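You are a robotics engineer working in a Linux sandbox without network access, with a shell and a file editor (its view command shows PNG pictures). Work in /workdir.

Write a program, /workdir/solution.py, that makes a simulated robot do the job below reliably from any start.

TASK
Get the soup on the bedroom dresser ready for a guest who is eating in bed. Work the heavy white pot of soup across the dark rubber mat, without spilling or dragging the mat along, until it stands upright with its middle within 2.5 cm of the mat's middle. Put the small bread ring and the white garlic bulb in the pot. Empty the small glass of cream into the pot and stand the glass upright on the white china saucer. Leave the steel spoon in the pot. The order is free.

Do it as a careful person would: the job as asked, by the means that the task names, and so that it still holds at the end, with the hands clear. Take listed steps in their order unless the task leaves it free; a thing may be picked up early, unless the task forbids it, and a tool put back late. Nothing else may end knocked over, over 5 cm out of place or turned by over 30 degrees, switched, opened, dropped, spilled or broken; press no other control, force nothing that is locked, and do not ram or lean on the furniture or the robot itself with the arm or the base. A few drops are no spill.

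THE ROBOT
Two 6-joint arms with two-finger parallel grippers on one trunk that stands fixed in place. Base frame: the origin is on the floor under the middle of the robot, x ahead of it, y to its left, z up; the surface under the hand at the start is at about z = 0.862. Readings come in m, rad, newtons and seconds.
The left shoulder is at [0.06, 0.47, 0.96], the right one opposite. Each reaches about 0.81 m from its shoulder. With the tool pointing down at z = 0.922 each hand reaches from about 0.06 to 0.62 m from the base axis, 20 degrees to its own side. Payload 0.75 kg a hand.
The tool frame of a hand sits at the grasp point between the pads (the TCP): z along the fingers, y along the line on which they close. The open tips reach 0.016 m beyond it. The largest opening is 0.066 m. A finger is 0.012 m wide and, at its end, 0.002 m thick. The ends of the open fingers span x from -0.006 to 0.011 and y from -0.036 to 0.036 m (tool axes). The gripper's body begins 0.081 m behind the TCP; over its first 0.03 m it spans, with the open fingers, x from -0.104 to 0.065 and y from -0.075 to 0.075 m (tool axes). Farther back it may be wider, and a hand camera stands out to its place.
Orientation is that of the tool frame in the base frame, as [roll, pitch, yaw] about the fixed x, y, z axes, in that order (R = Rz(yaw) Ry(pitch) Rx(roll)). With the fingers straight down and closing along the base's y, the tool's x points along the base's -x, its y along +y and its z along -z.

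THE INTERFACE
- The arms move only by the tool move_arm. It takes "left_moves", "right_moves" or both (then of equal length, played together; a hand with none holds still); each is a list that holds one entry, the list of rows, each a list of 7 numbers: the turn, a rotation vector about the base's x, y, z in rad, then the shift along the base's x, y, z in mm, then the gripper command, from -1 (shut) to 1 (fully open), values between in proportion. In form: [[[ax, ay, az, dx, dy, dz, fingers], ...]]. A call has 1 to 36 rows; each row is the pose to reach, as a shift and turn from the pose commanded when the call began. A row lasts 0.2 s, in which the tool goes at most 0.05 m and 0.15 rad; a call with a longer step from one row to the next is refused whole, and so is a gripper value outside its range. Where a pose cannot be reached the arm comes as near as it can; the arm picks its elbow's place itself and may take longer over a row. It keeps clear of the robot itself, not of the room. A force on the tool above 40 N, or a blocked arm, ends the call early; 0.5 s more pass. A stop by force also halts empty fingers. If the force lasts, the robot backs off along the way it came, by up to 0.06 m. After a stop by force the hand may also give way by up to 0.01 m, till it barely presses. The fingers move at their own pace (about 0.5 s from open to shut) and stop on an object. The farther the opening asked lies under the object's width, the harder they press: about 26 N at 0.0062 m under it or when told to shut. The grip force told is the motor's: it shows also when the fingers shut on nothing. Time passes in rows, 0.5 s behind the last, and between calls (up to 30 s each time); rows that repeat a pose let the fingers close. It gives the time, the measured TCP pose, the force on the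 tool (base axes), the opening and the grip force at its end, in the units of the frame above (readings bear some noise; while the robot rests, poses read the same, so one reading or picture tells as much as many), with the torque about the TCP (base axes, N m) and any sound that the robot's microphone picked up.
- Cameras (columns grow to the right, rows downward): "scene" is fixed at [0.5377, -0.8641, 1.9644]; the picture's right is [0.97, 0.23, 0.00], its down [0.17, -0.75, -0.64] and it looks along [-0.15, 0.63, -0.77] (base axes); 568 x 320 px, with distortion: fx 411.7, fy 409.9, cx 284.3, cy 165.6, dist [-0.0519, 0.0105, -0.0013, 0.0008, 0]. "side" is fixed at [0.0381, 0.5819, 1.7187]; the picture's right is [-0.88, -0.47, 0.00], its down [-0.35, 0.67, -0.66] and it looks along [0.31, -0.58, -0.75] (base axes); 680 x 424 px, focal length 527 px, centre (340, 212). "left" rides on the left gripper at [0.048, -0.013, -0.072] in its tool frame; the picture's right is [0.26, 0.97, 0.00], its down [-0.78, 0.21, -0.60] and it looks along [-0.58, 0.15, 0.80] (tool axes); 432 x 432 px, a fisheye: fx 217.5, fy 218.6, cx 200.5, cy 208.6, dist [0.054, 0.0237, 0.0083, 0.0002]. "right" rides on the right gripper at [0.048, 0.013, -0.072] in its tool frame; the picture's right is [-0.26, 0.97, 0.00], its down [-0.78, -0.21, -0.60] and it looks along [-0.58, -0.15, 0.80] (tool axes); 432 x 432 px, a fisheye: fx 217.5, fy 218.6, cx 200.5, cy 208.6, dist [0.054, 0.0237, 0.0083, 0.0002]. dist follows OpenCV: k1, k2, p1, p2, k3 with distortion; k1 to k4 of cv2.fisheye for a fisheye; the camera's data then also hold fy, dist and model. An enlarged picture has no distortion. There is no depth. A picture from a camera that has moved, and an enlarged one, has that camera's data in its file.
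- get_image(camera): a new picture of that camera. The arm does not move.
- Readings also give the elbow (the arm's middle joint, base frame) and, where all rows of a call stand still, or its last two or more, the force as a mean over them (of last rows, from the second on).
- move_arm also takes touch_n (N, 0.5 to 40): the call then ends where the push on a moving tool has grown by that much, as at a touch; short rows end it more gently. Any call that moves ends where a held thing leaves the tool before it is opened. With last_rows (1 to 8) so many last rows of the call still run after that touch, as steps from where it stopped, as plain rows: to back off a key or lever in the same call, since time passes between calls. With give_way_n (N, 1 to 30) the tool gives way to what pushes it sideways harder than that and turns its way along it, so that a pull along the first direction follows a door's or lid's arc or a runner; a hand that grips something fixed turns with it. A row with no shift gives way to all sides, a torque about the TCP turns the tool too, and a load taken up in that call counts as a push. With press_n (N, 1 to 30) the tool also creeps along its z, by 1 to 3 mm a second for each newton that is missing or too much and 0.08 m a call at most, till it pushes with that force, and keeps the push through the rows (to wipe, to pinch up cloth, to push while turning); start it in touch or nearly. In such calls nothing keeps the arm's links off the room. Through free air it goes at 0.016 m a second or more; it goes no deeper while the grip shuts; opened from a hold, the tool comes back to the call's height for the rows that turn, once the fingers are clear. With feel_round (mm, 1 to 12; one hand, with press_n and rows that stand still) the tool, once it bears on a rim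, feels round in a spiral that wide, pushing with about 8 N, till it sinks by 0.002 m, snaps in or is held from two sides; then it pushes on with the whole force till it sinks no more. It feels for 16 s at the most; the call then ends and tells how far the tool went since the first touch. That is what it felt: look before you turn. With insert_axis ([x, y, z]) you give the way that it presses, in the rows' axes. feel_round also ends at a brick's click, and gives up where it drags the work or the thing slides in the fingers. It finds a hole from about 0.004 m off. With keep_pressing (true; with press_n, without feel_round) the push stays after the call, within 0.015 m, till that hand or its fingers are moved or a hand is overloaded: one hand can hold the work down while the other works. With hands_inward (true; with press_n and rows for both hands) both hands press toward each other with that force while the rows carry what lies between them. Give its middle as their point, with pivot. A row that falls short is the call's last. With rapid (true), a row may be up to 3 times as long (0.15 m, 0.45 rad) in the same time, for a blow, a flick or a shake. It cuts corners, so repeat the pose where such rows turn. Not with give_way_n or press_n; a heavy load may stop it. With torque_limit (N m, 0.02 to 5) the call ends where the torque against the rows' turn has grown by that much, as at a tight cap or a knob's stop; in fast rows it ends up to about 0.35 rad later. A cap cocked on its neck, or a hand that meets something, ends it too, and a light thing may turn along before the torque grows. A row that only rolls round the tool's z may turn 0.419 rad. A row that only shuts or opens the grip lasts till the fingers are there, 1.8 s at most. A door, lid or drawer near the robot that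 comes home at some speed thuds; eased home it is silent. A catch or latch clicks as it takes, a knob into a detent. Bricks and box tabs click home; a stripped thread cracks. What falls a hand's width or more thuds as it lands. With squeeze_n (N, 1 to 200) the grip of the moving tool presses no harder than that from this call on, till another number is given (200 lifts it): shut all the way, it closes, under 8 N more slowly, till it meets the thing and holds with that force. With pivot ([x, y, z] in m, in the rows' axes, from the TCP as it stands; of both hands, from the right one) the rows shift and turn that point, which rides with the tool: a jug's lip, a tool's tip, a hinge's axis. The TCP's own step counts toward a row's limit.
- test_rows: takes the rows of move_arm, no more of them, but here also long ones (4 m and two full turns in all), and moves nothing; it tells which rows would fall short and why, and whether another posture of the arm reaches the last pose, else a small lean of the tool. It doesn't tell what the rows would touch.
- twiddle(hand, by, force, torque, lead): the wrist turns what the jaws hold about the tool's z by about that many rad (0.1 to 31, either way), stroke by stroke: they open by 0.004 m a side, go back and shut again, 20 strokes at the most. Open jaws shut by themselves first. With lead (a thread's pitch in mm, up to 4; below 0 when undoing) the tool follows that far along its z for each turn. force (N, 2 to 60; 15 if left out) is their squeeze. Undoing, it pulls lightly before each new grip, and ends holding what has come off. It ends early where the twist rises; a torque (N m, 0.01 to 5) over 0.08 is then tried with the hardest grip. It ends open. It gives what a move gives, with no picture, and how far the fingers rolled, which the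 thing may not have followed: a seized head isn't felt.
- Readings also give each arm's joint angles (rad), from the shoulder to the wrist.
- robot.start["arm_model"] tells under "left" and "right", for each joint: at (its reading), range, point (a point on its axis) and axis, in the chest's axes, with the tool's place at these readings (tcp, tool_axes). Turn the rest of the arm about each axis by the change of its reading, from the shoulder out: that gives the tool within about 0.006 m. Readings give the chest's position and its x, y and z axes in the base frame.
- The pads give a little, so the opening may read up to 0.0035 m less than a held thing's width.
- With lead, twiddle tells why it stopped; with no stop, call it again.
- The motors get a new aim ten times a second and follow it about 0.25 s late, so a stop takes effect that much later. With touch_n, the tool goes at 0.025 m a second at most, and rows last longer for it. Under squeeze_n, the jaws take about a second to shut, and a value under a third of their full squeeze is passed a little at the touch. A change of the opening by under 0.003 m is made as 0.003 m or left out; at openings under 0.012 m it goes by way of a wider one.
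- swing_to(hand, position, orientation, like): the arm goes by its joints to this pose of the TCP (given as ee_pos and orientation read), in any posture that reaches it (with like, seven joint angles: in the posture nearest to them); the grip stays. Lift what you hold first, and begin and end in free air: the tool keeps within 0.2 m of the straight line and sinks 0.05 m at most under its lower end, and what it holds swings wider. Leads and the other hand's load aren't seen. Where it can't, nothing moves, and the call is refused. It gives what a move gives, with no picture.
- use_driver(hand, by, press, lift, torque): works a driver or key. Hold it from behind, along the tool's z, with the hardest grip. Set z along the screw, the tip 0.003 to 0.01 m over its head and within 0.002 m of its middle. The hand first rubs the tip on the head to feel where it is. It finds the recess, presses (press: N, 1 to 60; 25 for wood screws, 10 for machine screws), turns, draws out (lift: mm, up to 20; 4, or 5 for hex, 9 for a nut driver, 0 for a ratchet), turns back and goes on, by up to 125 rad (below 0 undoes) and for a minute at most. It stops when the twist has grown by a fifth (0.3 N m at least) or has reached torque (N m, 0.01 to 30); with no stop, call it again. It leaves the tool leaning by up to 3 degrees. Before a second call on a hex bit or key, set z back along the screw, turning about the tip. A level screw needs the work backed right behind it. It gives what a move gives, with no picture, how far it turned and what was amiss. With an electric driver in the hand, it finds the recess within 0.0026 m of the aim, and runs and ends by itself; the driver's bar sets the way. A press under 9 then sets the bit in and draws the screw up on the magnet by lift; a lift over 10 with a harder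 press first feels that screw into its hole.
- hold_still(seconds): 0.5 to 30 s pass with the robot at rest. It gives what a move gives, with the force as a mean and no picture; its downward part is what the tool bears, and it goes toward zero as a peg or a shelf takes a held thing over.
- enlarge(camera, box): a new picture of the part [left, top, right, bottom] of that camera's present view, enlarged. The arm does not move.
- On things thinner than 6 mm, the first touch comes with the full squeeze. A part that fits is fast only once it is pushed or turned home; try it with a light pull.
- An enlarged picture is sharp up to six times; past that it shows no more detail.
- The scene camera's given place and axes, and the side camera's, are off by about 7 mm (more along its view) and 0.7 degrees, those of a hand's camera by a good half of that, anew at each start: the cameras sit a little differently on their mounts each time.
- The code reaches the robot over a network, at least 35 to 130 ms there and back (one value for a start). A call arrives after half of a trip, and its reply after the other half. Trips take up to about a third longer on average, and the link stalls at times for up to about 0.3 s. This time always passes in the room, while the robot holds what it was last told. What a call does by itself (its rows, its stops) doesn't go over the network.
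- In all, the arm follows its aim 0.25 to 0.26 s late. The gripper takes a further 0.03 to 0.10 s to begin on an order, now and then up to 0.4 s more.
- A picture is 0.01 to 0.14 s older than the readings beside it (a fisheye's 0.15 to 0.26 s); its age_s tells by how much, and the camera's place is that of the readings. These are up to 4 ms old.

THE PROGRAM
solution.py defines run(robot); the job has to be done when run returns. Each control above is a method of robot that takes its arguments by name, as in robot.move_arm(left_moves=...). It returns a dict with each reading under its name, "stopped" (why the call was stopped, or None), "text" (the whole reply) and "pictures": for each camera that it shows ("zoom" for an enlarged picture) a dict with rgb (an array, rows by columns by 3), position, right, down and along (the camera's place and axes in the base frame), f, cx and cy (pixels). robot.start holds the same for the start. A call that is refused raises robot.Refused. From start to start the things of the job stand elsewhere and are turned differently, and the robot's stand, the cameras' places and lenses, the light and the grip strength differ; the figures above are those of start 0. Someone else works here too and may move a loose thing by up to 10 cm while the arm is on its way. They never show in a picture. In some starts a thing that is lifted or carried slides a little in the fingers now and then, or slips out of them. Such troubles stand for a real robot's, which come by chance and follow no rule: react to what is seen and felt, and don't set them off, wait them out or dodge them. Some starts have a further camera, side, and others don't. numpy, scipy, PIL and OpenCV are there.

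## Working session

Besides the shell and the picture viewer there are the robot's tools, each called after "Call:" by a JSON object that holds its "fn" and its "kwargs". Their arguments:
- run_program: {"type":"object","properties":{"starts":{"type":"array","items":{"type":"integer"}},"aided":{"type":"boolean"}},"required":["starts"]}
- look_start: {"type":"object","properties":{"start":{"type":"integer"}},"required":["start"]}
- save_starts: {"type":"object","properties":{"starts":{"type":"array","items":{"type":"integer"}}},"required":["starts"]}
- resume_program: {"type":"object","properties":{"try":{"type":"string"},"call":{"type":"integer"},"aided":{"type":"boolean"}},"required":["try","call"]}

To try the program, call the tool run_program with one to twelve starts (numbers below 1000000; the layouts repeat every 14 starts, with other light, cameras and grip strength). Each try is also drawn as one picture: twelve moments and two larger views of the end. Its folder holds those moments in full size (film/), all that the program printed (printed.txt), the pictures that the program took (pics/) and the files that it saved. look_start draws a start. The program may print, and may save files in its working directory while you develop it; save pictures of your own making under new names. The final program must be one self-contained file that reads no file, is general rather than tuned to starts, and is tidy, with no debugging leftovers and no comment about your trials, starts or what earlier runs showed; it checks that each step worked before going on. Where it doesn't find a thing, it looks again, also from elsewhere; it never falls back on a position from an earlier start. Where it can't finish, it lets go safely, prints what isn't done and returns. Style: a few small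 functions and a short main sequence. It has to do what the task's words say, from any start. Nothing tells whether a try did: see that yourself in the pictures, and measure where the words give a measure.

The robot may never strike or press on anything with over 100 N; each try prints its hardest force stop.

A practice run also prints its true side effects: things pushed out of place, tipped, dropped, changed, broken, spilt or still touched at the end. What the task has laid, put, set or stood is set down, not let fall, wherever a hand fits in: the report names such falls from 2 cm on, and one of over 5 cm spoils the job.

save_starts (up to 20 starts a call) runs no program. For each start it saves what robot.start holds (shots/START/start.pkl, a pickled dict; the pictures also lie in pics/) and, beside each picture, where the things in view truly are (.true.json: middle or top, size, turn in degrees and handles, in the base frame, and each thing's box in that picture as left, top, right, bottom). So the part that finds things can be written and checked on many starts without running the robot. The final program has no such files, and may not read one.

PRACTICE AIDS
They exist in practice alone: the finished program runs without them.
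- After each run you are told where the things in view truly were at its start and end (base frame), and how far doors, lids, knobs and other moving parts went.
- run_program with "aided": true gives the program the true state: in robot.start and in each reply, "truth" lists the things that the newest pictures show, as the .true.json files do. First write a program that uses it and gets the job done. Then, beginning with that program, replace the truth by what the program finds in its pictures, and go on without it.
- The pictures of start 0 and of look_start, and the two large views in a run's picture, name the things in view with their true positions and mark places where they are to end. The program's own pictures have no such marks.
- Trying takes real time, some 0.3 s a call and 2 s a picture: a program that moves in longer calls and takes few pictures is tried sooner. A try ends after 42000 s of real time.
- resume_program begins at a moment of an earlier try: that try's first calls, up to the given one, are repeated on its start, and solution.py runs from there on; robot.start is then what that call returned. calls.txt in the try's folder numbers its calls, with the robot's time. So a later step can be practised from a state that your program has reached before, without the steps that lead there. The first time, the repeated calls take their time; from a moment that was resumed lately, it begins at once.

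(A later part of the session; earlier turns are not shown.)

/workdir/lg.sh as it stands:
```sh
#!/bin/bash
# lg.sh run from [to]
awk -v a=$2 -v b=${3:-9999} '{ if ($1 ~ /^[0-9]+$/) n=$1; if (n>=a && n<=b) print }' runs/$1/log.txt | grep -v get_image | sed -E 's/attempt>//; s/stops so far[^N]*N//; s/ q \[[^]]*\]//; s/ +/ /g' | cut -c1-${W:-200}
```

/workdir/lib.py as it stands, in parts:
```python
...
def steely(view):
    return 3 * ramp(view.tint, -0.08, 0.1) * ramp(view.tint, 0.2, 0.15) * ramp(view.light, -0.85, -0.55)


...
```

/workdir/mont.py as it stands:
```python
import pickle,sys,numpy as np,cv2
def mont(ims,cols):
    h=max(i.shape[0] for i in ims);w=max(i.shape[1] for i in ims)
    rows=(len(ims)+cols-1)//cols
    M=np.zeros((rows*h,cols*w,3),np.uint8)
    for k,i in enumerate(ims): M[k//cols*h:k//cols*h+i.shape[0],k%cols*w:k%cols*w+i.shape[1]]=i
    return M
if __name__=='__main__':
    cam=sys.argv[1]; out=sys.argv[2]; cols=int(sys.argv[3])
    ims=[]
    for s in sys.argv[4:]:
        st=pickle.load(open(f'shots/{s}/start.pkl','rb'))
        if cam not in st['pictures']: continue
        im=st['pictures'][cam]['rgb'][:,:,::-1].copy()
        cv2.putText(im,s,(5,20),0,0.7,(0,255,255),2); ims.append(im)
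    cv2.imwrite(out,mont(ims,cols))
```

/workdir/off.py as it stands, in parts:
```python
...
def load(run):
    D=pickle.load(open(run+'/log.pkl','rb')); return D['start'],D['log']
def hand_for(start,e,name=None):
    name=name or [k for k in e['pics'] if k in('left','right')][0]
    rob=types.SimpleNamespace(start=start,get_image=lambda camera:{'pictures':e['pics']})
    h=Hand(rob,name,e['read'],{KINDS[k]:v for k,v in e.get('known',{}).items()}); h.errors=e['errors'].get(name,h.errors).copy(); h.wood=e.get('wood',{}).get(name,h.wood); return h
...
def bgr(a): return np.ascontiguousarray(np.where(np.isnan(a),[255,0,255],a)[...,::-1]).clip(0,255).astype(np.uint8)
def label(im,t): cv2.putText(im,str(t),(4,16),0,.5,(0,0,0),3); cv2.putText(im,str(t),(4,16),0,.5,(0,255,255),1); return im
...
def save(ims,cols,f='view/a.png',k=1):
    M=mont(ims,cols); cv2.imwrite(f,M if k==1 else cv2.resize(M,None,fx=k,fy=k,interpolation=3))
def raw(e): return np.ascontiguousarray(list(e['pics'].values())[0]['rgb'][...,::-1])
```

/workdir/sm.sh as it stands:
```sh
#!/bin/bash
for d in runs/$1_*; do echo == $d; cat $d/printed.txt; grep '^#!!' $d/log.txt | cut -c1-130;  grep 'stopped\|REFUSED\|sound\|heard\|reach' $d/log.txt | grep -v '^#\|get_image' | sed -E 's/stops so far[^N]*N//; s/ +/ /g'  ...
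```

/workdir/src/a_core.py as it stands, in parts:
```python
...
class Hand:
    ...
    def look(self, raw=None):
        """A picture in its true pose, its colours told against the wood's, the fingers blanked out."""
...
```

View /workdir/view/a.png

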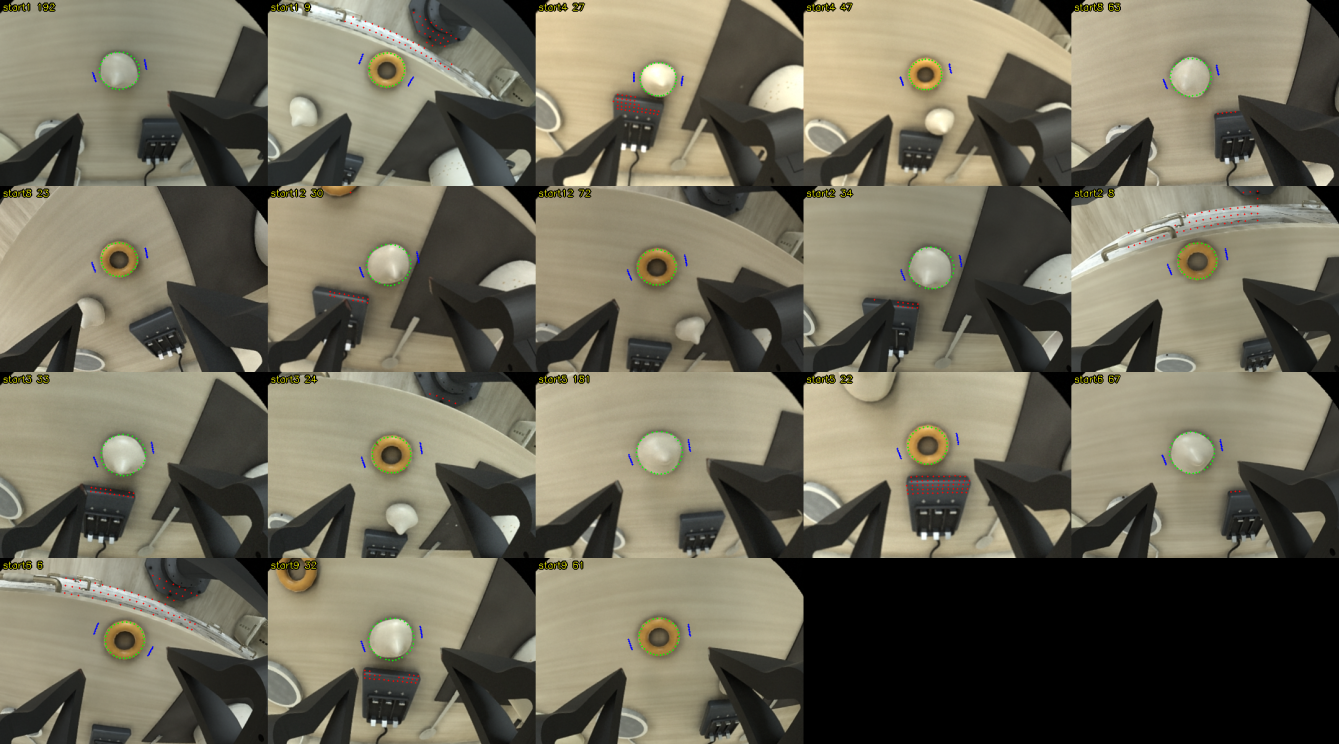

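Call:
{"fn": "run_program", "kwargs": {"starts": [21,24,25,27,16,26], "aided": true}}

```text
start 21: the program ran to its end; ended at 386 s after 270 calls; force stops 0; side effects: none; picture: runs/010_start21/film.png
truly, at the start (base frame, m): small enamel pot middle [0.42, -0.02, 0.908], turned 0.0 degrees; bar mat middle [0.42, -0.1, 0.864], turned -90.0 degrees; hard bread ring middle [0.311, -0.324, 0.867], turned 123.0 degrees; small pot top [0.42, -0.02, 0.87], turned 0.0 degrees; garlic middle [0.426, -0.359, 0.882], turned 5.0 degrees; small glass middle [0.323, 0.168, 0.89], turned 120.0 degrees; saucer top [0.51, 0.15, 0.866], turned -90.0 degrees; soup spoon middle [0.591, -0.117, 0.866], turned -90.0 degrees; humidifier dial middle [0.375, 0.37, 0.906], turned to 0.0 degrees (shut 0.0, open 90.0); lid middle [0.6, 0.5, 1.055], turned -90.0 degrees; air humidifier middle [0.494, 0.35, 1.009], turned -90.0 degrees; bottle of soft water middle [0.6, 0.5, 0.961], turned -90.0 degrees; radio volume knob middle [0.599, -0.349, 1.445], turned to 0.0 degrees (shut 0.0, open 270.0); battery charger middle [0.525, -0.35, 0.877], turned -90.0 degrees; battery charger left spring contact middle [0.566, -0.331, 0.888], slid to -0.0 (shut 0.0, open 0.004); radio tuning knob middle [0.599, -0.389, 1.445], turned to 0.0 degrees (shut 0.0, open 270.0)
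truly, at the end (base frame, m): small enamel pot middle [0.414, -0.1, 0.908], turned 1.0 degrees; bar mat middle [0.42, -0.101, 0.864], turned -90.0 degrees; hard bread ring middle [0.416, -0.114, 0.89], turned -130.0 degrees; small pot top [0.414, -0.1, 0.87], turned 1.0 degrees; garlic middle [0.416, -0.059, 0.89], turned 51.0 degrees; small glass middle [0.517, 0.153, 0.894], turned 147.0 degrees; saucer top [0.51, 0.15, 0.866], turned -90.0 degrees; soup spoon middle [0.4, -0.102, 0.917], turned -76.0 degrees; humidifier dial middle [0.375, 0.37, 0.906], turned to 0.0 degrees (shut 0.0, open 90.0); air humidifier middle [0.494, 0.35, 1.009], turned -90.0 degrees; lid middle [0.6, 0.5, 1.055], turned -90.0 degrees; battery charger middle [0.525, -0.35, 0.877], turned -90.0 degrees; battery charger middle spring contact middle [0.566, -0.35, 0.888], slid to -0.0 (shut 0.0, open 0.004); battery charger right spring contact middle [0.566, -0.369, 0.888], slid to -0.0 (shut 0.0, open 0.004); battery charger left spring contact middle [0.566, -0.331, 0.888], slid to -0.0 (shut 0.0, open 0.004); radio volume knob middle [0.599, -0.349, 1.445], turned to 0.0 degrees (shut 0.0, open 270.0)
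truly, parts that move: humidifier dial turns from 0 (shut) to 90 (open) degrees: 0 at the start, 0 to 0 on the way, 0 at the end; radio volume knob turns from 0 (shut) to 270 (open) degrees: 0 at the start, 0 to 0 on the way, 0 at the end; battery charger left spring contact slides from 0 (shut) to 4 (open) mm: -0 at the start, -0 to -0 on the way, -0 at the end; radio tuning knob turns from 0 (shut) to 270 (open) degrees: 0 at the start, 0 to 0 on the way, 0 at the end; battery charger middle spring contact slides from 0 (shut) to 4 (open) mm: -0 at the start, -0 to -0 on the way, -0 at the end; battery charger right spring contact slides from 0 (shut) to 4 (open) mm: -0 at the start, -0 to -0 on the way, -0 at the end; left dresser top drawer slides from 0 (shut) to 300 (open) mm: 0 at the start, 0 to 0 on the way, 0 at the end; right dresser top drawer slides from 0 (shut) to 300 (open) mm: 0 at the start, 0 to 0 on the way, 0 at the end
add_spoon: the spoon is not in the fingers

start 24: the program ran to its end; ended at 455 s after 303 calls; force stops 0; side effects: garlic was dropped, not set down; picture: runs/010_start24/film.png
truly, at the start (base frame, m): small enamel pot middle [0.42, 0.03, 0.908], turned 0.0 degrees; bar mat middle [0.42, -0.05, 0.864], turned -90.0 degrees; hard bread ring middle [0.31, -0.275, 0.867], turned 87.0 degrees; small pot top [0.42, 0.03, 0.87], turned 0.0 degrees; garlic middle [0.368, -0.403, 0.882], turned -133.0 degrees; small glass middle [0.358, 0.214, 0.89], turned -33.0 degrees; saucer top [0.587, 0.202, 0.866], turned 179.0 degrees; soup spoon middle [0.591, -0.067, 0.866], turned -90.0 degrees; humidifier dial middle [0.375, 0.42, 0.906], turned to 0.0 degrees (shut 0.0, open 90.0); air humidifier middle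 [0.494, 0.4, 1.009], turned -90.0 degrees; lid middle [0.6, 0.55, 1.055], turned -90.0 degrees; desk fan vanes middle [0.531, -0.71, 1.082], turned to 0.0 degrees (shut 0.0, open 180.0); phone charging pad middle [0.528, -0.5, 0.867], turned -90.0 degrees; bottle of soft water middle [0.6, 0.55, 0.961], turned -90.0 degrees; battery charger middle [0.525, -0.3, 0.877], turned -90.0 degrees; desk fan middle [0.582, -0.71, 1.026], turned -90.0 degrees
truly, at the end (base frame, m): small enamel pot middle [0.418, -0.048, 0.908], turned 0.0 degrees; bar mat middle [0.42, -0.051, 0.864], turned -90.0 degrees; hard bread ring middle [0.4, -0.005, 0.89], turned -162.0 degrees; small pot top [0.418, -0.048, 0.87], turned 0.0 degrees; garlic middle [0.449, -0.067, 0.882], turned 23.0 degrees; small glass middle [0.589, 0.205, 0.894], turned -1.0 degrees; saucer top [0.587, 0.202, 0.866], turned 179.0 degrees; soup spoon middle [0.4, -0.055, 0.918], turned -61.0 degrees; humidifier dial middle [0.375, 0.42, 0.906], turned to 0.0 degrees (shut 0.0, open 90.0); air humidifier middle [0.494, 0.4, 1.009], turned -90.0 degrees; battery charger middle [0.525, -0.3, 0.877], turned -90.0 degrees; radio tuning knob middle [0.599, -0.339, 1.445], turned to 0.0 degrees (shut 0.0, open 270.0); radio volume knob middle [0.599, -0.299, 1.445], turned to 0.0 degrees (shut 0.0, open 270.0)
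truly, parts that move: humidifier dial turns from 0 (shut) to 90 (open) degrees: 0 at the start, 0 to 0 on the way, 0 at the end; desk fan vanes turns from 0 (shut) to 180 (open) degrees: 0 at the start, 0 to 0 on the way, 0 at the end; radio volume knob turns from 0 (shut) to 270 (open) degrees: 0 at the start, 0 to 0 on the way, 0 at the end; radio tuning knob turns from 0 (shut) to 270 (open) degrees: 0 at the start, 0 to 0 on the way, 0 at the end; battery charger left spring contact slides from 0 (shut) to 4 (open) mm: -0 at the start, -0 to -0 on the way, -0 at the end; battery charger middle spring contact slides from 0 (shut) to 4 (open) mm: -0 at the start, -0 to -0 on the way, -0 at the end; battery charger right spring contact slides from 0 (shut) to 4 (open) mm: -0 at the start, -0 to -0 on the way, -0 at the end; left dresser top drawer slides from 0 (shut) to 300 (open) mm: 0 at the start, 0 to 0 on the way, 0 at the end
add_ring: the bread ring is not in the fingers
add_garlic: the right hand was stopped in row 17 (right hand): the held thing left the tool; the commanded pose is now the measured one
add_garlic: the garlic is not found
add_garlic: the garlic is not found
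add_garlic: the garlic is not found
Not done: add garlic

start 25: the program ran to its end; ended at 453 s after 369 calls; force stops 0; side effects: none; picture: runs/010_start25/film.png
truly, at the start (base frame, m): small enamel pot middle [0.42, 0.03, 0.908], turned 0.0 degrees; bar mat middle [0.42, -0.05, 0.864], turned -90.0 degrees; hard bread ring middle [0.406, -0.312, 0.867], turned -25.0 degrees; small pot top [0.42, 0.03, 0.87], turned 0.0 degrees; garlic middle [0.402, -0.408, 0.882], turned 171.0 degrees; small glass middle [0.354, 0.254, 0.89], turned 137.0 degrees; saucer top [0.546, 0.191, 0.866], turned 87.0 degrees; soup spoon middle [0.591, -0.067, 0.866], turned -90.0 degrees; humidifier dial middle [0.375, 0.42, 0.906], turned to 0.0 degrees (shut 0.0, open 90.0); air humidifier middle [0.494, 0.4, 1.009], turned -90.0 degrees; lid middle [0.6, 0.55, 1.055], turned -90.0 degrees; desk fan vanes middle [0.531, -0.71, 1.082], turned to 0.0 degrees (shut 0.0, open 180.0); phone charging pad middle [0.528, -0.5, 0.867], turned -90.0 degrees; bottle of soft water middle [0.6, 0.55, 0.961], turned -90.0 degrees; battery charger middle [0.525, -0.3, 0.877], turned -90.0 degrees; battery charger right spring contact middle [0.566, -0.319, 0.888], slid to -0.0 (shut 0.0, open 0.004)
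truly, at the end (base frame, m): small enamel pot middle [0.42, 0.03, 0.908], turned 0.0 degrees; bar mat middle [0.42, -0.05, 0.864], turned -90.0 degrees; hard bread ring middle [0.406, -0.312, 0.867], turned -25.0 degrees; small pot top [0.42, 0.03, 0.87], turned 0.0 degrees; garlic middle [0.402, -0.408, 0.882], turned 171.0 degrees; small glass middle [0.547, 0.189, 0.894], turned 143.0 degrees; saucer top [0.546, 0.191, 0.866], turned 87.0 degrees; soup spoon middle [0.591, -0.067, 0.866], turned -90.0 degrees; humidifier dial middle [0.375, 0.42, 0.906], turned to 0.0 degrees (shut 0.0, open 90.0); battery charger middle [0.525, -0.3, 0.877], turned -90.0 degrees; air humidifier middle [0.494, 0.4, 1.009], turned -90.0 degrees; battery charger left spring contact middle [0.566, -0.281, 0.888], slid to -0.0 (shut 0.0, open 0.004); battery charger middle spring contact middle [0.566, -0.3, 0.888], slid to -0.0 (shut 0.0, open 0.004); battery charger right spring contact middle [0.566, -0.319, 0.888], slid to -0.0 (shut 0.0, open 0.004); phone charging pad middle [0.528, -0.5, 0.867], turned -90.0 degrees; lid middle [0.6, 0.55, 1.055], turned -90.0 degrees
truly, parts that move: humidifier dial turns from 0 (shut) to 90 (open) degrees: 0 at the start, 0 to 0 on the way, 0 at the end; desk fan vanes turns from 0 (shut) to 180 (open) degrees: 0 at the start, 0 to 0 on the way, 0 at the end; battery charger right spring contact slides from 0 (shut) to 4 (open) mm: -0 at the start, -0 to -0 on the way, -0 at the end; battery charger left spring contact slides from 0 (shut) to 4 (open) mm: -0 at the start, -0 to -0 on the way, -0 at the end; battery charger middle spring contact slides from 0 (shut) to 4 (open) mm: -0 at the start, -0 to -0 on the way, -0 at the end;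 left dresser top drawer slides from 0 (shut) to 300 (open) mm: 0 at the start, 0 to 0 on the way, 0 at the end; desk fan speed dial turns from 0 (shut) to 120 (open) degrees: 0 at the start, 0 to 0 on the way, 0 at the end; right dresser top drawer slides from 0 (shut) to 300 (open) mm: 0 at the start, 0 to 0 on the way, 0 at the end
lay_spoon_aside: row 1 steps farther than a row can; nothing moved
lay_spoon_aside: row 1 steps farther than a row can; nothing moved
lay_spoon_aside: row 1 steps farther than a row can; nothing moved
lay_spoon_aside: row 1 steps farther than a row can; nothing moved
Not done: lay spoon aside
centre_pot: row 1 steps farther than a row can; nothing moved
centre_pot: row 1 steps farther than a row can; nothing moved
centre_pot: row 1 steps farther than a row can; nothing moved
centre_pot: row 1 steps farther than a row can; nothing moved
Not done: centre pot
add_ring: row 1 steps farther than a row can; nothing moved
add_ring: row 1 steps farther than a row can; nothing moved
add_ring: row 1 steps farther than a row can; nothing moved
add_ring: row 1 steps farther than a row can; nothing moved
Not done: add ring
add_garlic: the garlic is not in the fingers
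add_garlic: the garlic is not found
add_garlic: the garlic is not found
add_garlic: the garlic is not in the fingers
Not done: add garlic
add_spoon: row 1 steps farther than a row can; nothing moved
add_spoon: row 1 steps farther than a row can; nothing moved
add_spoon: row 1 steps farther than a row can; nothing moved
add_spoon: row 1 steps farther than a row can; nothing moved
Not done: add spoon
centre_pot: row 1 steps farther than a row can; nothing moved
centre_pot: row 1 steps farther than a row can; nothing moved
centre_pot: row 1 steps farther than a row can; nothing moved
centre_pot: row 1 steps farther than a row can; nothing moved
Not done: centre pot
park: row 1 steps farther than a row can; nothing moved
park: row 1 steps farther than a row can; nothing moved
park: row 1 steps farther than a row can; nothing moved
park: row 1 steps farther than a row can; nothing moved
Not done: park

start 27: the program ran to its end; ended at 416 s after 279 calls; force stops 0; side effects: none; picture: runs/010_start27/film.png
truly, at the start (base frame, m): small enamel pot middle [0.42, 0.03, 0.908], turned 0.0 degrees; bar mat middle [0.42, -0.05, 0.864], turned -90.0 degrees; hard bread ring middle [0.36, -0.271, 0.867], turned -157.0 degrees; small pot top [0.42, 0.03, 0.87], turned 0.0 degrees; garlic middle [0.404, -0.356, 0.882], turned 152.0 degrees; small glass middle [0.338, 0.162, 0.89], turned -65.0 degrees; saucer top [0.478, 0.2, 0.866], turned -1.0 degrees; soup spoon middle [0.591, -0.067, 0.866], turned -90.0 degrees; humidifier dial middle [0.375, 0.42, 0.906], turned to 0.0 degrees (shut 0.0, open 90.0); air humidifier middle [0.494, 0.4, 1.009], turned -90.0 degrees; lid middle [0.6, 0.55, 1.055], turned -90.0 degrees; desk fan vanes middle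 [0.531, -0.71, 1.082], turned to 0.0 degrees (shut 0.0, open 180.0); phone charging pad middle [0.528, -0.5, 0.867], turned -90.0 degrees; bottle of soft water middle [0.6, 0.55, 0.961], turned -90.0 degrees; battery charger middle [0.525, -0.3, 0.877], turned -90.0 degrees; desk fan speed dial middle [0.515, -0.71, 0.909], turned to 0.0 degrees (shut 0.0, open 120.0)
truly, at the end (base frame, m): small enamel pot middle [0.417, -0.047, 0.908], turned -1.0 degrees; bar mat middle [0.42, -0.051, 0.864], turned -90.0 degrees; hard bread ring middle [0.426, -0.092, 0.891], turned -99.0 degrees; small pot top [0.417, -0.047, 0.87], turned -1.0 degrees; garlic middle [0.422, -0.022, 0.89], turned -146.0 degrees; small glass middle [0.479, 0.201, 0.894], turned -33.0 degrees; saucer top [0.478, 0.2, 0.866], turned -1.0 degrees; soup spoon middle [0.402, -0.059, 0.918], turned -78.0 degrees; humidifier dial middle [0.375, 0.42, 0.906], turned to 0.0 degrees (shut 0.0, open 90.0); air humidifier middle [0.494, 0.4, 1.009], turned -90.0 degrees; battery charger middle [0.525, -0.3, 0.877], turned -91.0 degrees; saucer middle [0.478, 0.2, 0.872], turned -1.0 degrees; battery charger right spring contact middle [0.566, -0.32, 0.888], slid to -0.0 (shut 0.0, open 0.004); battery charger middle spring contact middle [0.566, -0.301, 0.888], slid to -0.0 (shut 0.0, open 0.004); lid middle [0.6, 0.55, 1.055], turned -90.0 degrees; radio tuning knob middle [0.599, -0.339, 1.445], turned to 0.0 degrees (shut 0.0, open 270.0)
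truly, parts that move: humidifier dial turns from 0 (shut) to 90 (open) degrees: 0 at the start, 0 to 0 on the way, 0 at the end; desk fan vanes turns from 0 (shut) to 180 (open) degrees: 0 at the start, 0 to 0 on the way, 0 at the end; desk fan speed dial turns from 0 (shut) to 120 (open) degrees: 0 at the start, 0 to 0 on the way, 0 at the end; battery charger left spring contact slides from 0 (shut) to 4 (open) mm: -0 at the start, -0 to -0 on the way, -0 at the end; battery charger middle spring contact slides from 0 (shut) to 4 (open) mm: -0 at the start, -0 to -0 on the way, -0 at the end; battery charger right spring contact slides from 0 (shut) to 4 (open) mm: -0 at the start, -0 to -0 on the way, -0 at the end; left dresser top drawer slides from 0 (shut) to 300 (open) mm: 0 at the start, 0 to 0 on the way, 0 at the end; radio volume knob turns from 0 (shut) to 270 (open) degrees: 0 at the start, 0 to 0 on the way, 0 at the end
add_spoon: the spoon is not in the fingers

start 16: the program ran to its end; ended at 381 s after 257 calls; force stops 0; side effects: none; picture: runs/010_start16/film.png
truly, at the start (base frame, m): small enamel pot middle [0.42, -0.02, 0.908], turned 0.0 degrees; bar mat middle [0.42, -0.1, 0.864], turned -90.0 degrees; hard bread ring middle [0.294, -0.448, 0.867], turned -118.0 degrees; small pot top [0.42, -0.02, 0.87], turned 0.0 degrees; garlic middle [0.419, -0.305, 0.882], turned 83.0 degrees; small glass middle [0.323, 0.166, 0.89], turned 141.0 degrees; saucer top [0.468, 0.145, 0.866], turned 82.0 degrees; soup spoon middle [0.591, -0.118, 0.866], turned -90.0 degrees; humidifier dial middle [0.375, 0.37, 0.906], turned to 0.0 degrees (shut 0.0, open 90.0); lid middle [0.6, 0.5, 1.055], turned -90.0 degrees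; air humidifier middle [0.494, 0.35, 1.009], turned -90.0 degrees; bottle of soft water middle [0.6, 0.5, 0.961], turned -90.0 degrees
truly, at the end (base frame, m): small enamel pot middle [0.414, -0.1, 0.908], turned 1.0 degrees; bar mat middle [0.42, -0.1, 0.864], turned -90.0 degrees; hard bread ring middle [0.428, -0.145, 0.89], turned -1.0 degrees; small pot top [0.414, -0.1, 0.87], turned 1.0 degrees; garlic middle [0.412, -0.058, 0.89], turned 143.0 degrees; small glass middle [0.467, 0.151, 0.894], turned 170.0 degrees; saucer top [0.468, 0.145, 0.866], turned 82.0 degrees; soup spoon middle [0.401, -0.102, 0.916], turned -70.0 degrees; humidifier dial middle [0.375, 0.37, 0.906], turned to 0.0 degrees (shut 0.0, open 90.0); air humidifier middle [0.494, 0.35, 1.009], turned -90.0 degrees; lid middle [0.6, 0.5, 1.055], turned -90.0 degrees; battery charger middle [0.525, -0.35, 0.877], turned -90.0 degrees; radio volume knob middle [0.599, -0.349, 1.445], turned to 0.0 degrees (shut 0.0, open 270.0); radio tuning knob middle [0.598, -0.389, 1.445], turned to 0.0 degrees (shut 0.0, open 270.0); saucer middle [0.468, 0.145, 0.872], turned 82.0 degrees
truly, parts that move: humidifier dial turns from 0 (shut) to 90 (open) degrees: 0 at the start, 0 to 0 on the way, 0 at the end; battery charger left spring contact slides from 0 (shut) to 4 (open) mm: -0 at the start, -0 to -0 on the way, -0 at the end; battery charger right spring contact slides from 0 (shut) to 4 (open) mm: -0 at the start, -0 to -0 on the way, -0 at the end; battery charger middle spring contact slides from 0 (shut) to 4 (open) mm: -0 at the start, -0 to -0 on the way, -0 at the end; radio volume knob turns from 0 (shut) to 270 (open) degrees: 0 at the start, 0 to 0 on the way, 0 at the end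; left dresser top drawer slides from 0 (shut) to 300 (open) mm: 0 at the start, 0 to 0 on the way, 0 at the end; radio tuning knob turns from 0 (shut) to 270 (open) degrees: 0 at the start, 0 to 0 on the way, 0 at the end; right dresser top drawer slides from 0 (shut) to 300 (open) mm: 0 at the start, 0 to 0 on the way, 0 at the end

start 26: the program ran to its end; ended at 361 s after 249 calls; force stops 0; side effects: none; picture: runs/010_start26/film.png
truly, at the start (base frame, m): small enamel pot middle [0.42, 0.03, 0.908], turned 0.0 degrees; bar mat middle [0.42, -0.05, 0.864], turned -90.0 degrees; hard bread ring middle [0.319, -0.244, 0.867], turned -33.0 degrees; small pot top [0.42, 0.03, 0.87], turned 0.0 degrees; garlic middle [0.42, -0.247, 0.882], turned -156.0 degrees; small glass middle [0.319, 0.179, 0.89], turned 42.0 degrees; saucer top [0.558, 0.205, 0.866], turned -10.0 degrees; soup spoon middle [0.591, -0.068, 0.866], turned -90.0 degrees; humidifier dial middle [0.375, 0.42, 0.906], turned to 0.0 degrees (shut 0.0, open 90.0); air humidifier middle [0.494, 0.4, 1.009], turned -90.0 degrees; lid middle [0.6, 0.55, 1.055], turned -90.0 degrees; bottle of soft water middle [0.6, 0.55, 0.961], turned -90.0 degrees; home preserves book middle [0.628, 0.472, 1.496], turned -90.0 degrees; short stories book middle [0.616, 0.407, 1.502], turned -90.0 degrees; city walks book middle [0.623, 0.436, 1.501], turned -90.0 degrees
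truly, at the end (base frame, m): small enamel pot middle [0.419, -0.049, 0.908], turned 0.0 degrees; bar mat middle [0.42, -0.049, 0.864], turned -90.0 degrees; hard bread ring middle [0.427, -0.016, 0.875], turned 13.0 degrees; small pot top [0.419, -0.049, 0.87], turned 0.0 degrees; garlic middle [0.415, -0.012, 0.901], turned -90.0 degrees; small glass middle [0.562, 0.206, 0.894], turned 72.0 degrees; saucer top [0.558, 0.205, 0.866], turned -10.0 degrees; soup spoon middle [0.399, -0.056, 0.919], turned -76.0 degrees; humidifier dial middle [0.375, 0.42, 0.906], turned to 0.0 degrees (shut 0.0, open 90.0); air humidifier middle [0.494, 0.4, 1.009], turned -90.0 degrees; lid middle [0.6, 0.55, 1.055], turned -90.0 degrees; battery charger middle [0.525, -0.3, 0.877], turned -90.0 degrees; radio tuning knob middle [0.599, -0.339, 1.445], turned to 0.0 degrees (shut 0.0, open 270.0); battery charger right spring contact middle [0.566, -0.319, 0.888], slid to -0.0 (shut 0.0, open 0.004); radio volume knob middle [0.599, -0.299, 1.445], turned to 0.0 degrees (shut 0.0, open 270.0); battery charger middle spring contact middle [0.566, -0.3, 0.888], slid to -0.0 (shut 0.0, open 0.004)
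truly, parts that move: humidifier dial turns from 0 (shut) to 90 (open) degrees: 0 at the start, 0 to 0 on the way, 0 at the end; battery charger left spring contact slides from 0 (shut) to 4 (open) mm: -0 at the start, -0 to -0 on the way, -0 at the end; battery charger middle spring contact slides from 0 (shut) to 4 (open) mm: -0 at the start, -0 to -0 on the way, -0 at the end; battery charger right spring contact slides from 0 (shut) to 4 (open) mm: -0 at the start, -0 to -0 on the way, -0 at the end; radio tuning knob turns from 0 (shut) to 270 (open) degrees: 0 at the start, 0 to 0 on the way, 0 at the end; left dresser top drawer slides from 0 (shut) to 300 (open) mm: 0 at the start, 0 to 0 on the way, 0 at the end; radio volume knob turns from 0 (shut) to 270 (open) degrees: 0 at the start, 0 to 0 on the way, 0 at the end; right dresser top drawer slides from 0 (shut) to 300 (open) mm: 0 at the start, 0 to 0 on the way, 0 at the end
```

```bash
cd /workdir; grep -n 'REFUSED' runs/010_start25/log.txt | head -3; awk '{ if ($1 ~ /^[0-9]+$/) n=$1; if (n<=17 || (n>=78 && n<=104)) print }' runs/010_start25/log.txt | grep -v get_image | sed -E 's/stops so far[^N]*N//; s/ +/ /g' | cut -c1-210
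```

```text
125:104 lay_spoon_aside>take_spoon>look_closely>travel REFUSED row 1 steps farther than a row can; nothing moved
139:116 lay_spoon_aside>take_spoon>look_closely>sightings>travel REFUSED row 1 steps farther than a row can; nothing moved
152:127 lay_spoon_aside>take_spoon>look_closely>sightings>travel REFUSED row 1 steps farther than a row can; nothing moved
1 3.8 calibrate r 16 d [-27.3, 300.2, 18.7] tip [ 0.2752 -0.1719 1.1584] e [5, -2, -2] F [-5.9, -10.6, -8.8] o 0.066 0.0 q [1.13, -0.13, 1.4, -0.33, 1.59, 0.81]
2 5.0 calibrate>measure_play r 3 d [8.9, 19.4, -2.0] tip [ 0.2837 -0.1516 1.1557] e [0, 1, -1] F [-5.6, -12.9, -10.8] o 0.066 0.1 q [1.14, -0.06, 1.33, -0.34, 1.59, 0.82]
3 6.1 calibrate>measure_play r 3 d [-8.8, -19.4, 2.0] tip [ 0.2789 -0.1632 1.1515] e [4, 8, -6] F [7.5, 15.2, 11.2] o 0.066 0.0 q [1.13, -0.09, 1.38, -0.34, 1.59, 0.81]
# locate mat 0.81 [ 0.4333 -0.0833] -1.0 err [ 13. -33.] z 0.864 yaw -90.0 tilt 0
# locate pot 0.95 [ 0.4289 -0.01 ] 0.0 err [ 9. -40.] z 0.908 yaw 0.0 tilt 0
5 12.7 calibrate r 25 d [91.5, 14.7, -59.0] tip [ 0.3654 -0.154 1.0987] e [0, 0, -1] F [-13.5, -10.5, -11.1] o 0.066 0.0 q [0.79, 0.06, 1.34, 0.03, 1.43, -1.22]
7 17.1 calibrate r 18 d [-0.1, 0.2, 2.6] tip [ 0.3677 -0.1508 1.0952] e [2, 3, -5] F [4.0, 4.9, 2.1] o 0.066 0.0 q [0.81, 0.06, 1.36, -0.02, 1.39, 0.0]
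9 21.6 calibrate r 19 d [-2.1, -2.7, 4.8] tip [ 0.3658 -0.1509 1.0947] e [0, 3, -5] F [2.5, 1.7, -5.1] o 0.066 0.1 q [0.82, 0.06, 1.36, -0.03, 1.4, 1.24]
11 23.8 calibrate r 8 d [-54.8, 82.8, -47.3] tip [ 0.3085 -0.0733 1.0608] e [0, -2, 1] F [-3.7, -6.9, -0.1] o 0.066 0.1 q [1.0, 0.12, 1.4, 0.0, 1.26, 1.05]
13 27.1 calibrate r 13 d [-4.3, -231.9, -6.3] tip [ 0.3069 -0.3023 1.0512] e [-2, 0, 1] F [9.0, 8.9, 7.4] o 0.066 0.1 q [0.58, -0.49, 2.08, 0.02, 1.13, -0.02]
15 31.1 calibrate>park>travel r 9 d [-59.0, -55.9, 97.8] tip [ 0.2486 -0.352 1.1528] e [-1, -2, -7] F [-8.9, -5.0, -12.8] o 0.066 0.1 q [0.55, -0.38, 1.59, -0.02, 2.0, 0.03]
16 34.9 calibrate l 16 d [-27.1, -300.5, 18.7] tip [0.2754 0.1717 1.1578] e [5, 2, -2] F [-5.1, 11.5, -11.3] o 0.066 0.2 q [1.13, -0.13, 1.39, -0.33, 1.6, 0.81]
17 36.0 calibrate>measure_play l 3 d [8.9, -19.3, -2.1] tip [0.2845 0.1501 1.1562] e [0, -2, 0] F [-5.0, 12.3, -11.7] o 0.066 0.0 q [1.13, -0.05, 1.32, -0.33, 1.6, 0.82]
78 139.7 look_round>sightings>travel r 11 d [19.8, 184.9, 6.9] tip [ 0.2714 -0.168 1.162 ] e [1, 2, 2] F [-5.0, -12.5, -11.1] o 0.066 0.0 q [1.12, -0.12, 1.36, -0.29, 1.68, 0.82]
# locate garlic 0.95 [ 0.42 -0.405] 0.0 err [18. 3.] z 0.882 yaw 171.0 tilt 10
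# locate bread ring 0.88 [ 0.4251 -0.3098] 0.0 err [19. 2.] z 0.867 yaw -25.0 tilt 0
81 141.2 lay_spoon_aside>take_spoon>open r 1 d [0.0, 0.0, 0.0] tip [ 0.2715 -0.1678 1.162 ] e [0, 0, 0] F [-5.0, -12.7, -11.8] o 0.066 0.0 q [1.12, -0.12, 1.36, -0.29, 1.68, 0.82]
# locate spoon 0.84 [ 0.675 -0.0644] 0.0 err [19. 3.] z 0.866 yaw -90.0 tilt 0
83 146.0 lay_spoon_aside>take_spoon>look_closely>travel r 17 d [287.6, 81.0, -151.4] tip [ 0.5639 -0.0865 1.0118] e [8, 3, -5] F [-22.6, -20.4, -9.4] o 0.066 0.1 q [0.72, 0.68, 0.75, -0.21, 1.29, 0.82]
84 148.0 lay_spoon_aside>take_spoon>look_closely>travel>settle r 7 d [13.1, 14.3, -85.9] tip [ 0.579 -0.0752 0.9292] e [1, -3, -17] F [-6.3, -5.9, 2.3] o 0.066 0.1 q [0.72, 0.8, 0.8, -0.22, 1.15, 0.84]
85 149.1 lay_spoon_aside>take_spoon>look_closely>travel>settle r 3 d [2.2, 7.5, -10.3] tip [ 0.5819 -0.0667 0.9193] e [0, 1, -8] F [5.2, 3.7, 5.9] o 0.066 0.1 q [0.72, 0.82, 0.81, -0.22, 1.1, 0.85]
# locate spoon 0.50 [ 0.6872 -0.065 ] 1.7 err [31. 2.] z 0.866 yaw -90.0 tilt 0
87 151.9 lay_spoon_aside>take_spoon>look_closely>sightings>travel>lift r 7 d [-25.0, -21.6, 104.5] tip [ 0.5582 -0.0877 0.9903] e [3, 2, -27] F [3.8, 3.0, -6.2] o 0.066 0.1 q [0.72, 0.68, 0.81, -0.21, 1.27, 0.8
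88 153.2 lay_spoon_aside>take_spoon>look_closely>sightings>travel>lift r 4 d [-9.3, -8.0, 26.0] tip [ 0.5505 -0.0949 1.017 ] e [1, 1, 0] F [2.1, 0.7, -7.8] o 0.066 0.1 q [0.72, 0.64, 0.8, -0.2, 1.32, 0.8]
89 155.8 lay_spoon_aside>take_spoon>look_closely>sightings>travel r 10 d [-130.8, -35.4, 81.7] tip [ 0.42 -0.1233 1.1167] e [0, 7, 17] F [14.2, 14.5, 7.2] o 0.066 0.2 q [0.9, 0.14, 1.27, -0.32, 1.3, 0.58]
# locate spoon 0.95 [ 0.6733 -0.065 ] 0.7 err [17. 2.] z 0.866 yaw -90.0 tilt 0
91 159.1 lay_spoon_aside>take_spoon>look_closely>travel r 10 d [139.9, 37.1, -112.4] tip [ 0.5543 -0.0939 1.0159] e [-2, -5, -1] F [-21.0, -17.5, -8.4] o 0.066 0.1 q [0.71, 0.6, 0.88, -0.19, 1.23, 0.78]
92 161.3 lay_spoon_aside>take_spoon>look_closely>travel>settle r 8 d [21.9, 21.1, -70.6] tip [ 0.5764 -0.0763 0.9436] e [0, -4, -2] F [-14.9, -14.1, -1.2] o 0.066 0.0 q [0.71, 0.75, 0.85, -0.21, 1.12, 0.83]
93 162.6 lay_spoon_aside>take_spoon>look_closely>travel>settle r 4 d [5.5, 9.0, -16.6] tip [ 0.5828 -0.0671 0.9266] e [1, 0, 0] F [-21.7, -19.7, -2.5] o 0.066 0.2 q [0.72, 0.81, 0.79, -0.22, 1.12, 0.83]
# locate spoon 0.47 [ 0.6861 -0.0661] 1.3 err [30. 1.] z 0.866 yaw -90.0 tilt 0
95 165.4 lay_spoon_aside>take_spoon>look_closely>sightings>travel>lift r 7 d [-25.9, -22.2, 110.8] tip [ 0.561 -0.0844 1.0114] e [5, 5, -6] F [6.9, 7.7, -3.9] o 0.066 0.1 q [0.73, 0.67, 0.77, -0.21, 1.27, 0.8]
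96 170.0 lay_spoon_aside>take_spoon>look_closely>sightings>travel r 20 d [-291.0, -195.6, 138.6] tip [ 0.2639 -0.2738 1.1722] e [-6, 6, 22] F [5.4, 5.1, 1.7] o 0.066 0.0 q [1.04, -0.39, 1.6, -0.39, 1.73, 0.95]
# locate spoon 0.72 [ 0.2722 -0.435 ] 94.7 err [-384. -368.] z 0.866 yaw -90.0 tilt 0
98 176.1 lay_spoon_aside>take_spoon>look_closely>travel r 24 d [21.3, -264.3, -158.2] tip [ 0.2853 -0.5562 1.016 ] e [5, -22, -1] F [-7.5, 9.4, -6.3] o 0.066 0.1 q [-0.71, -0.25, 2.02, 0.38, 1.71, -2.32]
99 178.3 lay_spoon_aside>take_spoon>look_closely>travel>settle r 8 d [-8.2, 20.1, -73.1] tip [ 0.2787 -0.539 0.9455] e [-3, 0, -1] F [0.7, -1.6, 6.9] o 0.066 0.0 q [-0.63, -0.17, 2.19, 0.35, 1.52, -2.36]
100 179.6 lay_spoon_aside>take_spoon>look_closely>travel>settle r 4 d [-1.1, 6.3, -20.4] tip [ 0.2771 -0.5318 0.9253] e [-3, 3, -2] F [0.6, -2.2, 8.1] o 0.066 0.0 q [-0.6, -0.13, 2.23, 0.34, 1.47, -2.37]
# locate spoon 0.77 [ 0.2811 -0.3689] -90.3 err [-375. -302.] z 0.866 yaw -90.0 tilt 0
102 182.4 lay_spoon_aside>take_spoon>look_closely>travel>lift r 7 d [-0.6, 0.5, 99.3] tip [ 0.2754 -0.529 1.0152] e [-2, 3, -2] F [0.3, -0.4, -10.0] o 0.066 0.0 q [-0.6, -0.25, 2.03, 0.34, 1.77, -2.26]
103 187.9 lay_spoon_aside>take_spoon>look_closely>travel r 36 d [6.8, 248.3, -5.5] tip [ 0.2714 -0.3613 1.0133] e [-10, -80, -4] F [-11.6, -6.4, -4.5] o 0.066 0.2 q [0.48, -0.07, 1.84, -0.02, 1.91, -3.05] right
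104 lay_spoon_aside>take_spoon>look_closely>travel REFUSED row 1 steps farther than a row can; nothing moved
#!! PRINT lay_spoon_aside: row 1 steps farther than a row can; nothing moved
```

```bash
cd /workdir && n=$(grep 'held thing' runs/010_start24/log.txt | head -1 | cut -d' ' -f1); W=175 ./lg.sh 010_start24 $((n-12)) $((n+3)) | sed 's/look_at_pot>look_closely>//'
```

```text
221 332.1 add_garlic>hover_over>look_closely>travel>settle r 8 d [-2.9, 1.4, -78.4] tip [ 0.3715 -0.4071 0.9581] e [-8, -6, 4] F [1.1, -0.1, 7.2] o 0.066 0.1
222 333.5 add_garlic>hover_over>look_closely>travel>settle r 4 d [2.6, 5.4, -29.1] tip [ 0.3743 -0.401 0.9279] e [-5, 0, -6] F [2.4, -0.3, 7.0] o 0.066 0.1
# locate garlic 0.97 [ 0.3783 -0.4017] 0.0 err [10. 1.] z 0.882 yaw -133.0 tilt 10
224 335.2 add_garlic>hover_over>settle r 4 d [-1.7, -1.9, -19.9] tip [ 0.3726 -0.402 0.9084] e [-6, 0, -6] F [1.9, 2.2, 7.5] o 0.066 0.0
225 336.4 add_garlic>hover_over>settle r 3 d [6.2, 0.4, 8.4] tip [ 0.3733 -0.4022 0.9086] e [-5, -1, -5] F [-8.4, -1.4, -5.1] o 0.066 0.2
226 337.6 add_garlic>hover_over>settle r 3 d [5.5, 0.6, 8.5] tip [ 0.3798 -0.4015 0.9144] e [1, 0, 0] F [-5.1, 0.4, -10.1] o 0.066 0.1
227 339.0 add_garlic>settle r 4 d [-6.7, -1.3, -32.4] tip [ 0.3782 -0.4032 0.8932] e [-1, -2, -1] F [3.4, 2.4, 6.7] o 0.066 0.1
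228 340.4 add_garlic>settle r 4 d [-1.2, 1.3, -20.2] tip [ 0.3774 -0.4039 0.8732] e [-1, -2, -1] F [2.7, -0.3, 7.1] o 0.066 0.1
229 343.1 add_garlic>grasp>shut r 3 d [0.0, 0.0, 0.0] tip [ 0.3771 -0.4032 0.8722] e [0, 1, -1] F [-0.2, -0.9, 5.0] o 0.0462 8.8
230 344.9 add_garlic>grasp>lift r 6 d [6.0, 1.3, 42.3] tip [ 0.3765 -0.4016 0.8999] e [-1, 2, -2] F [-1.3, 0.4, -10.1] o 0.0462 9.1
232 347.2 add_garlic>lay_in_pot>travel>lift r 8 d [0.0, 0.0, 117.1] tip [ 0.3807 -0.3978 1.0176] e [4, 4, 1] F [1.5, -0.6, -9.5] o 0.0462 9.0
233 352.0 add_garlic>lay_in_pot>travel r 18 d [17.4, 334.9, 19.9] tip [ 0.3997 -0.0733 1.0447] e [5, -6, -1] F [1.4, 0.6, -0.3] o 0.0191 0.0 stopped i
#!! PRINT add_garlic: the right hand was stopped in row 17 (right hand): the held thing left the tool; the commanded pose is now the measured one
234 354.2 holds r 8 d [0.0, 0.0, 0.0] tip [ 0.3997 -0.0733 1.0447] e [0, 0, 0] F [0.3, 1.2, 1.5] o 0.0 21.5
235 355.2 let_go>open r 1 d [0.0, 0.0, 0.0] tip [ 0.3997 -0.0733 1.0447] e [0, 0, 0] F [0.9, 0.3, 0.2] o 0.0361 0.0
236 356.3 add_garlic>hover_over>open r 1 d [0.0, 0.0, 0.0] tip [ 0.3997 -0.0733 1.0447] e [0, 0, 0] F [0.6, 1.1, 1.3] o 0.066 0.0
```

```bash
cd /workdir && ls runs/010_start24; sed -n '228,236p' runs/010_start24/calls.txt | cut -c1-250; grep '^233' runs/010_start24/log.txt | cut -c150-; python3 - <<'E'
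from off import *
ims=[]
st,L=load('runs/010_start25')
for e in L:
    if e['n'] in(86,101):
        v=hand_for(st,e).look(); ims+=[label(raw(e).copy(),e['n']),bgr(np.repeat(steely(v)[...,None]*85,3,-1))]
st,L=load('runs/010_start24')
for e in L:
    if e['n'] in(223,231) or 'add_spoon>look_at_pot' in e['who'] or 'add_spoon>check' in e['who']: ims.append(label(raw(e).copy(),e['n']))
save(ims,4,k=.8)
E
```

```text
calls.txt
film
film.png
log.pkl
log.txt
pics
printed.txt
solution.py
228 340.4 s move_arm
229 343.1 s move_arm
230 344.9 s move_arm
231 345.0 s get_image
232 347.2 s move_arm
233 352.0 s move_arm
234 354.2 s move_arm
235 355.2 s move_arm
236 356.3 s move_arm
0.3] o 0.0191 0.0 q [0.96, 0.23, 1.36, -0.26, 1.14, 0.39] stopped in row 17 (right hand): the held thing left the tool; the commanded pose is now the measured one
```

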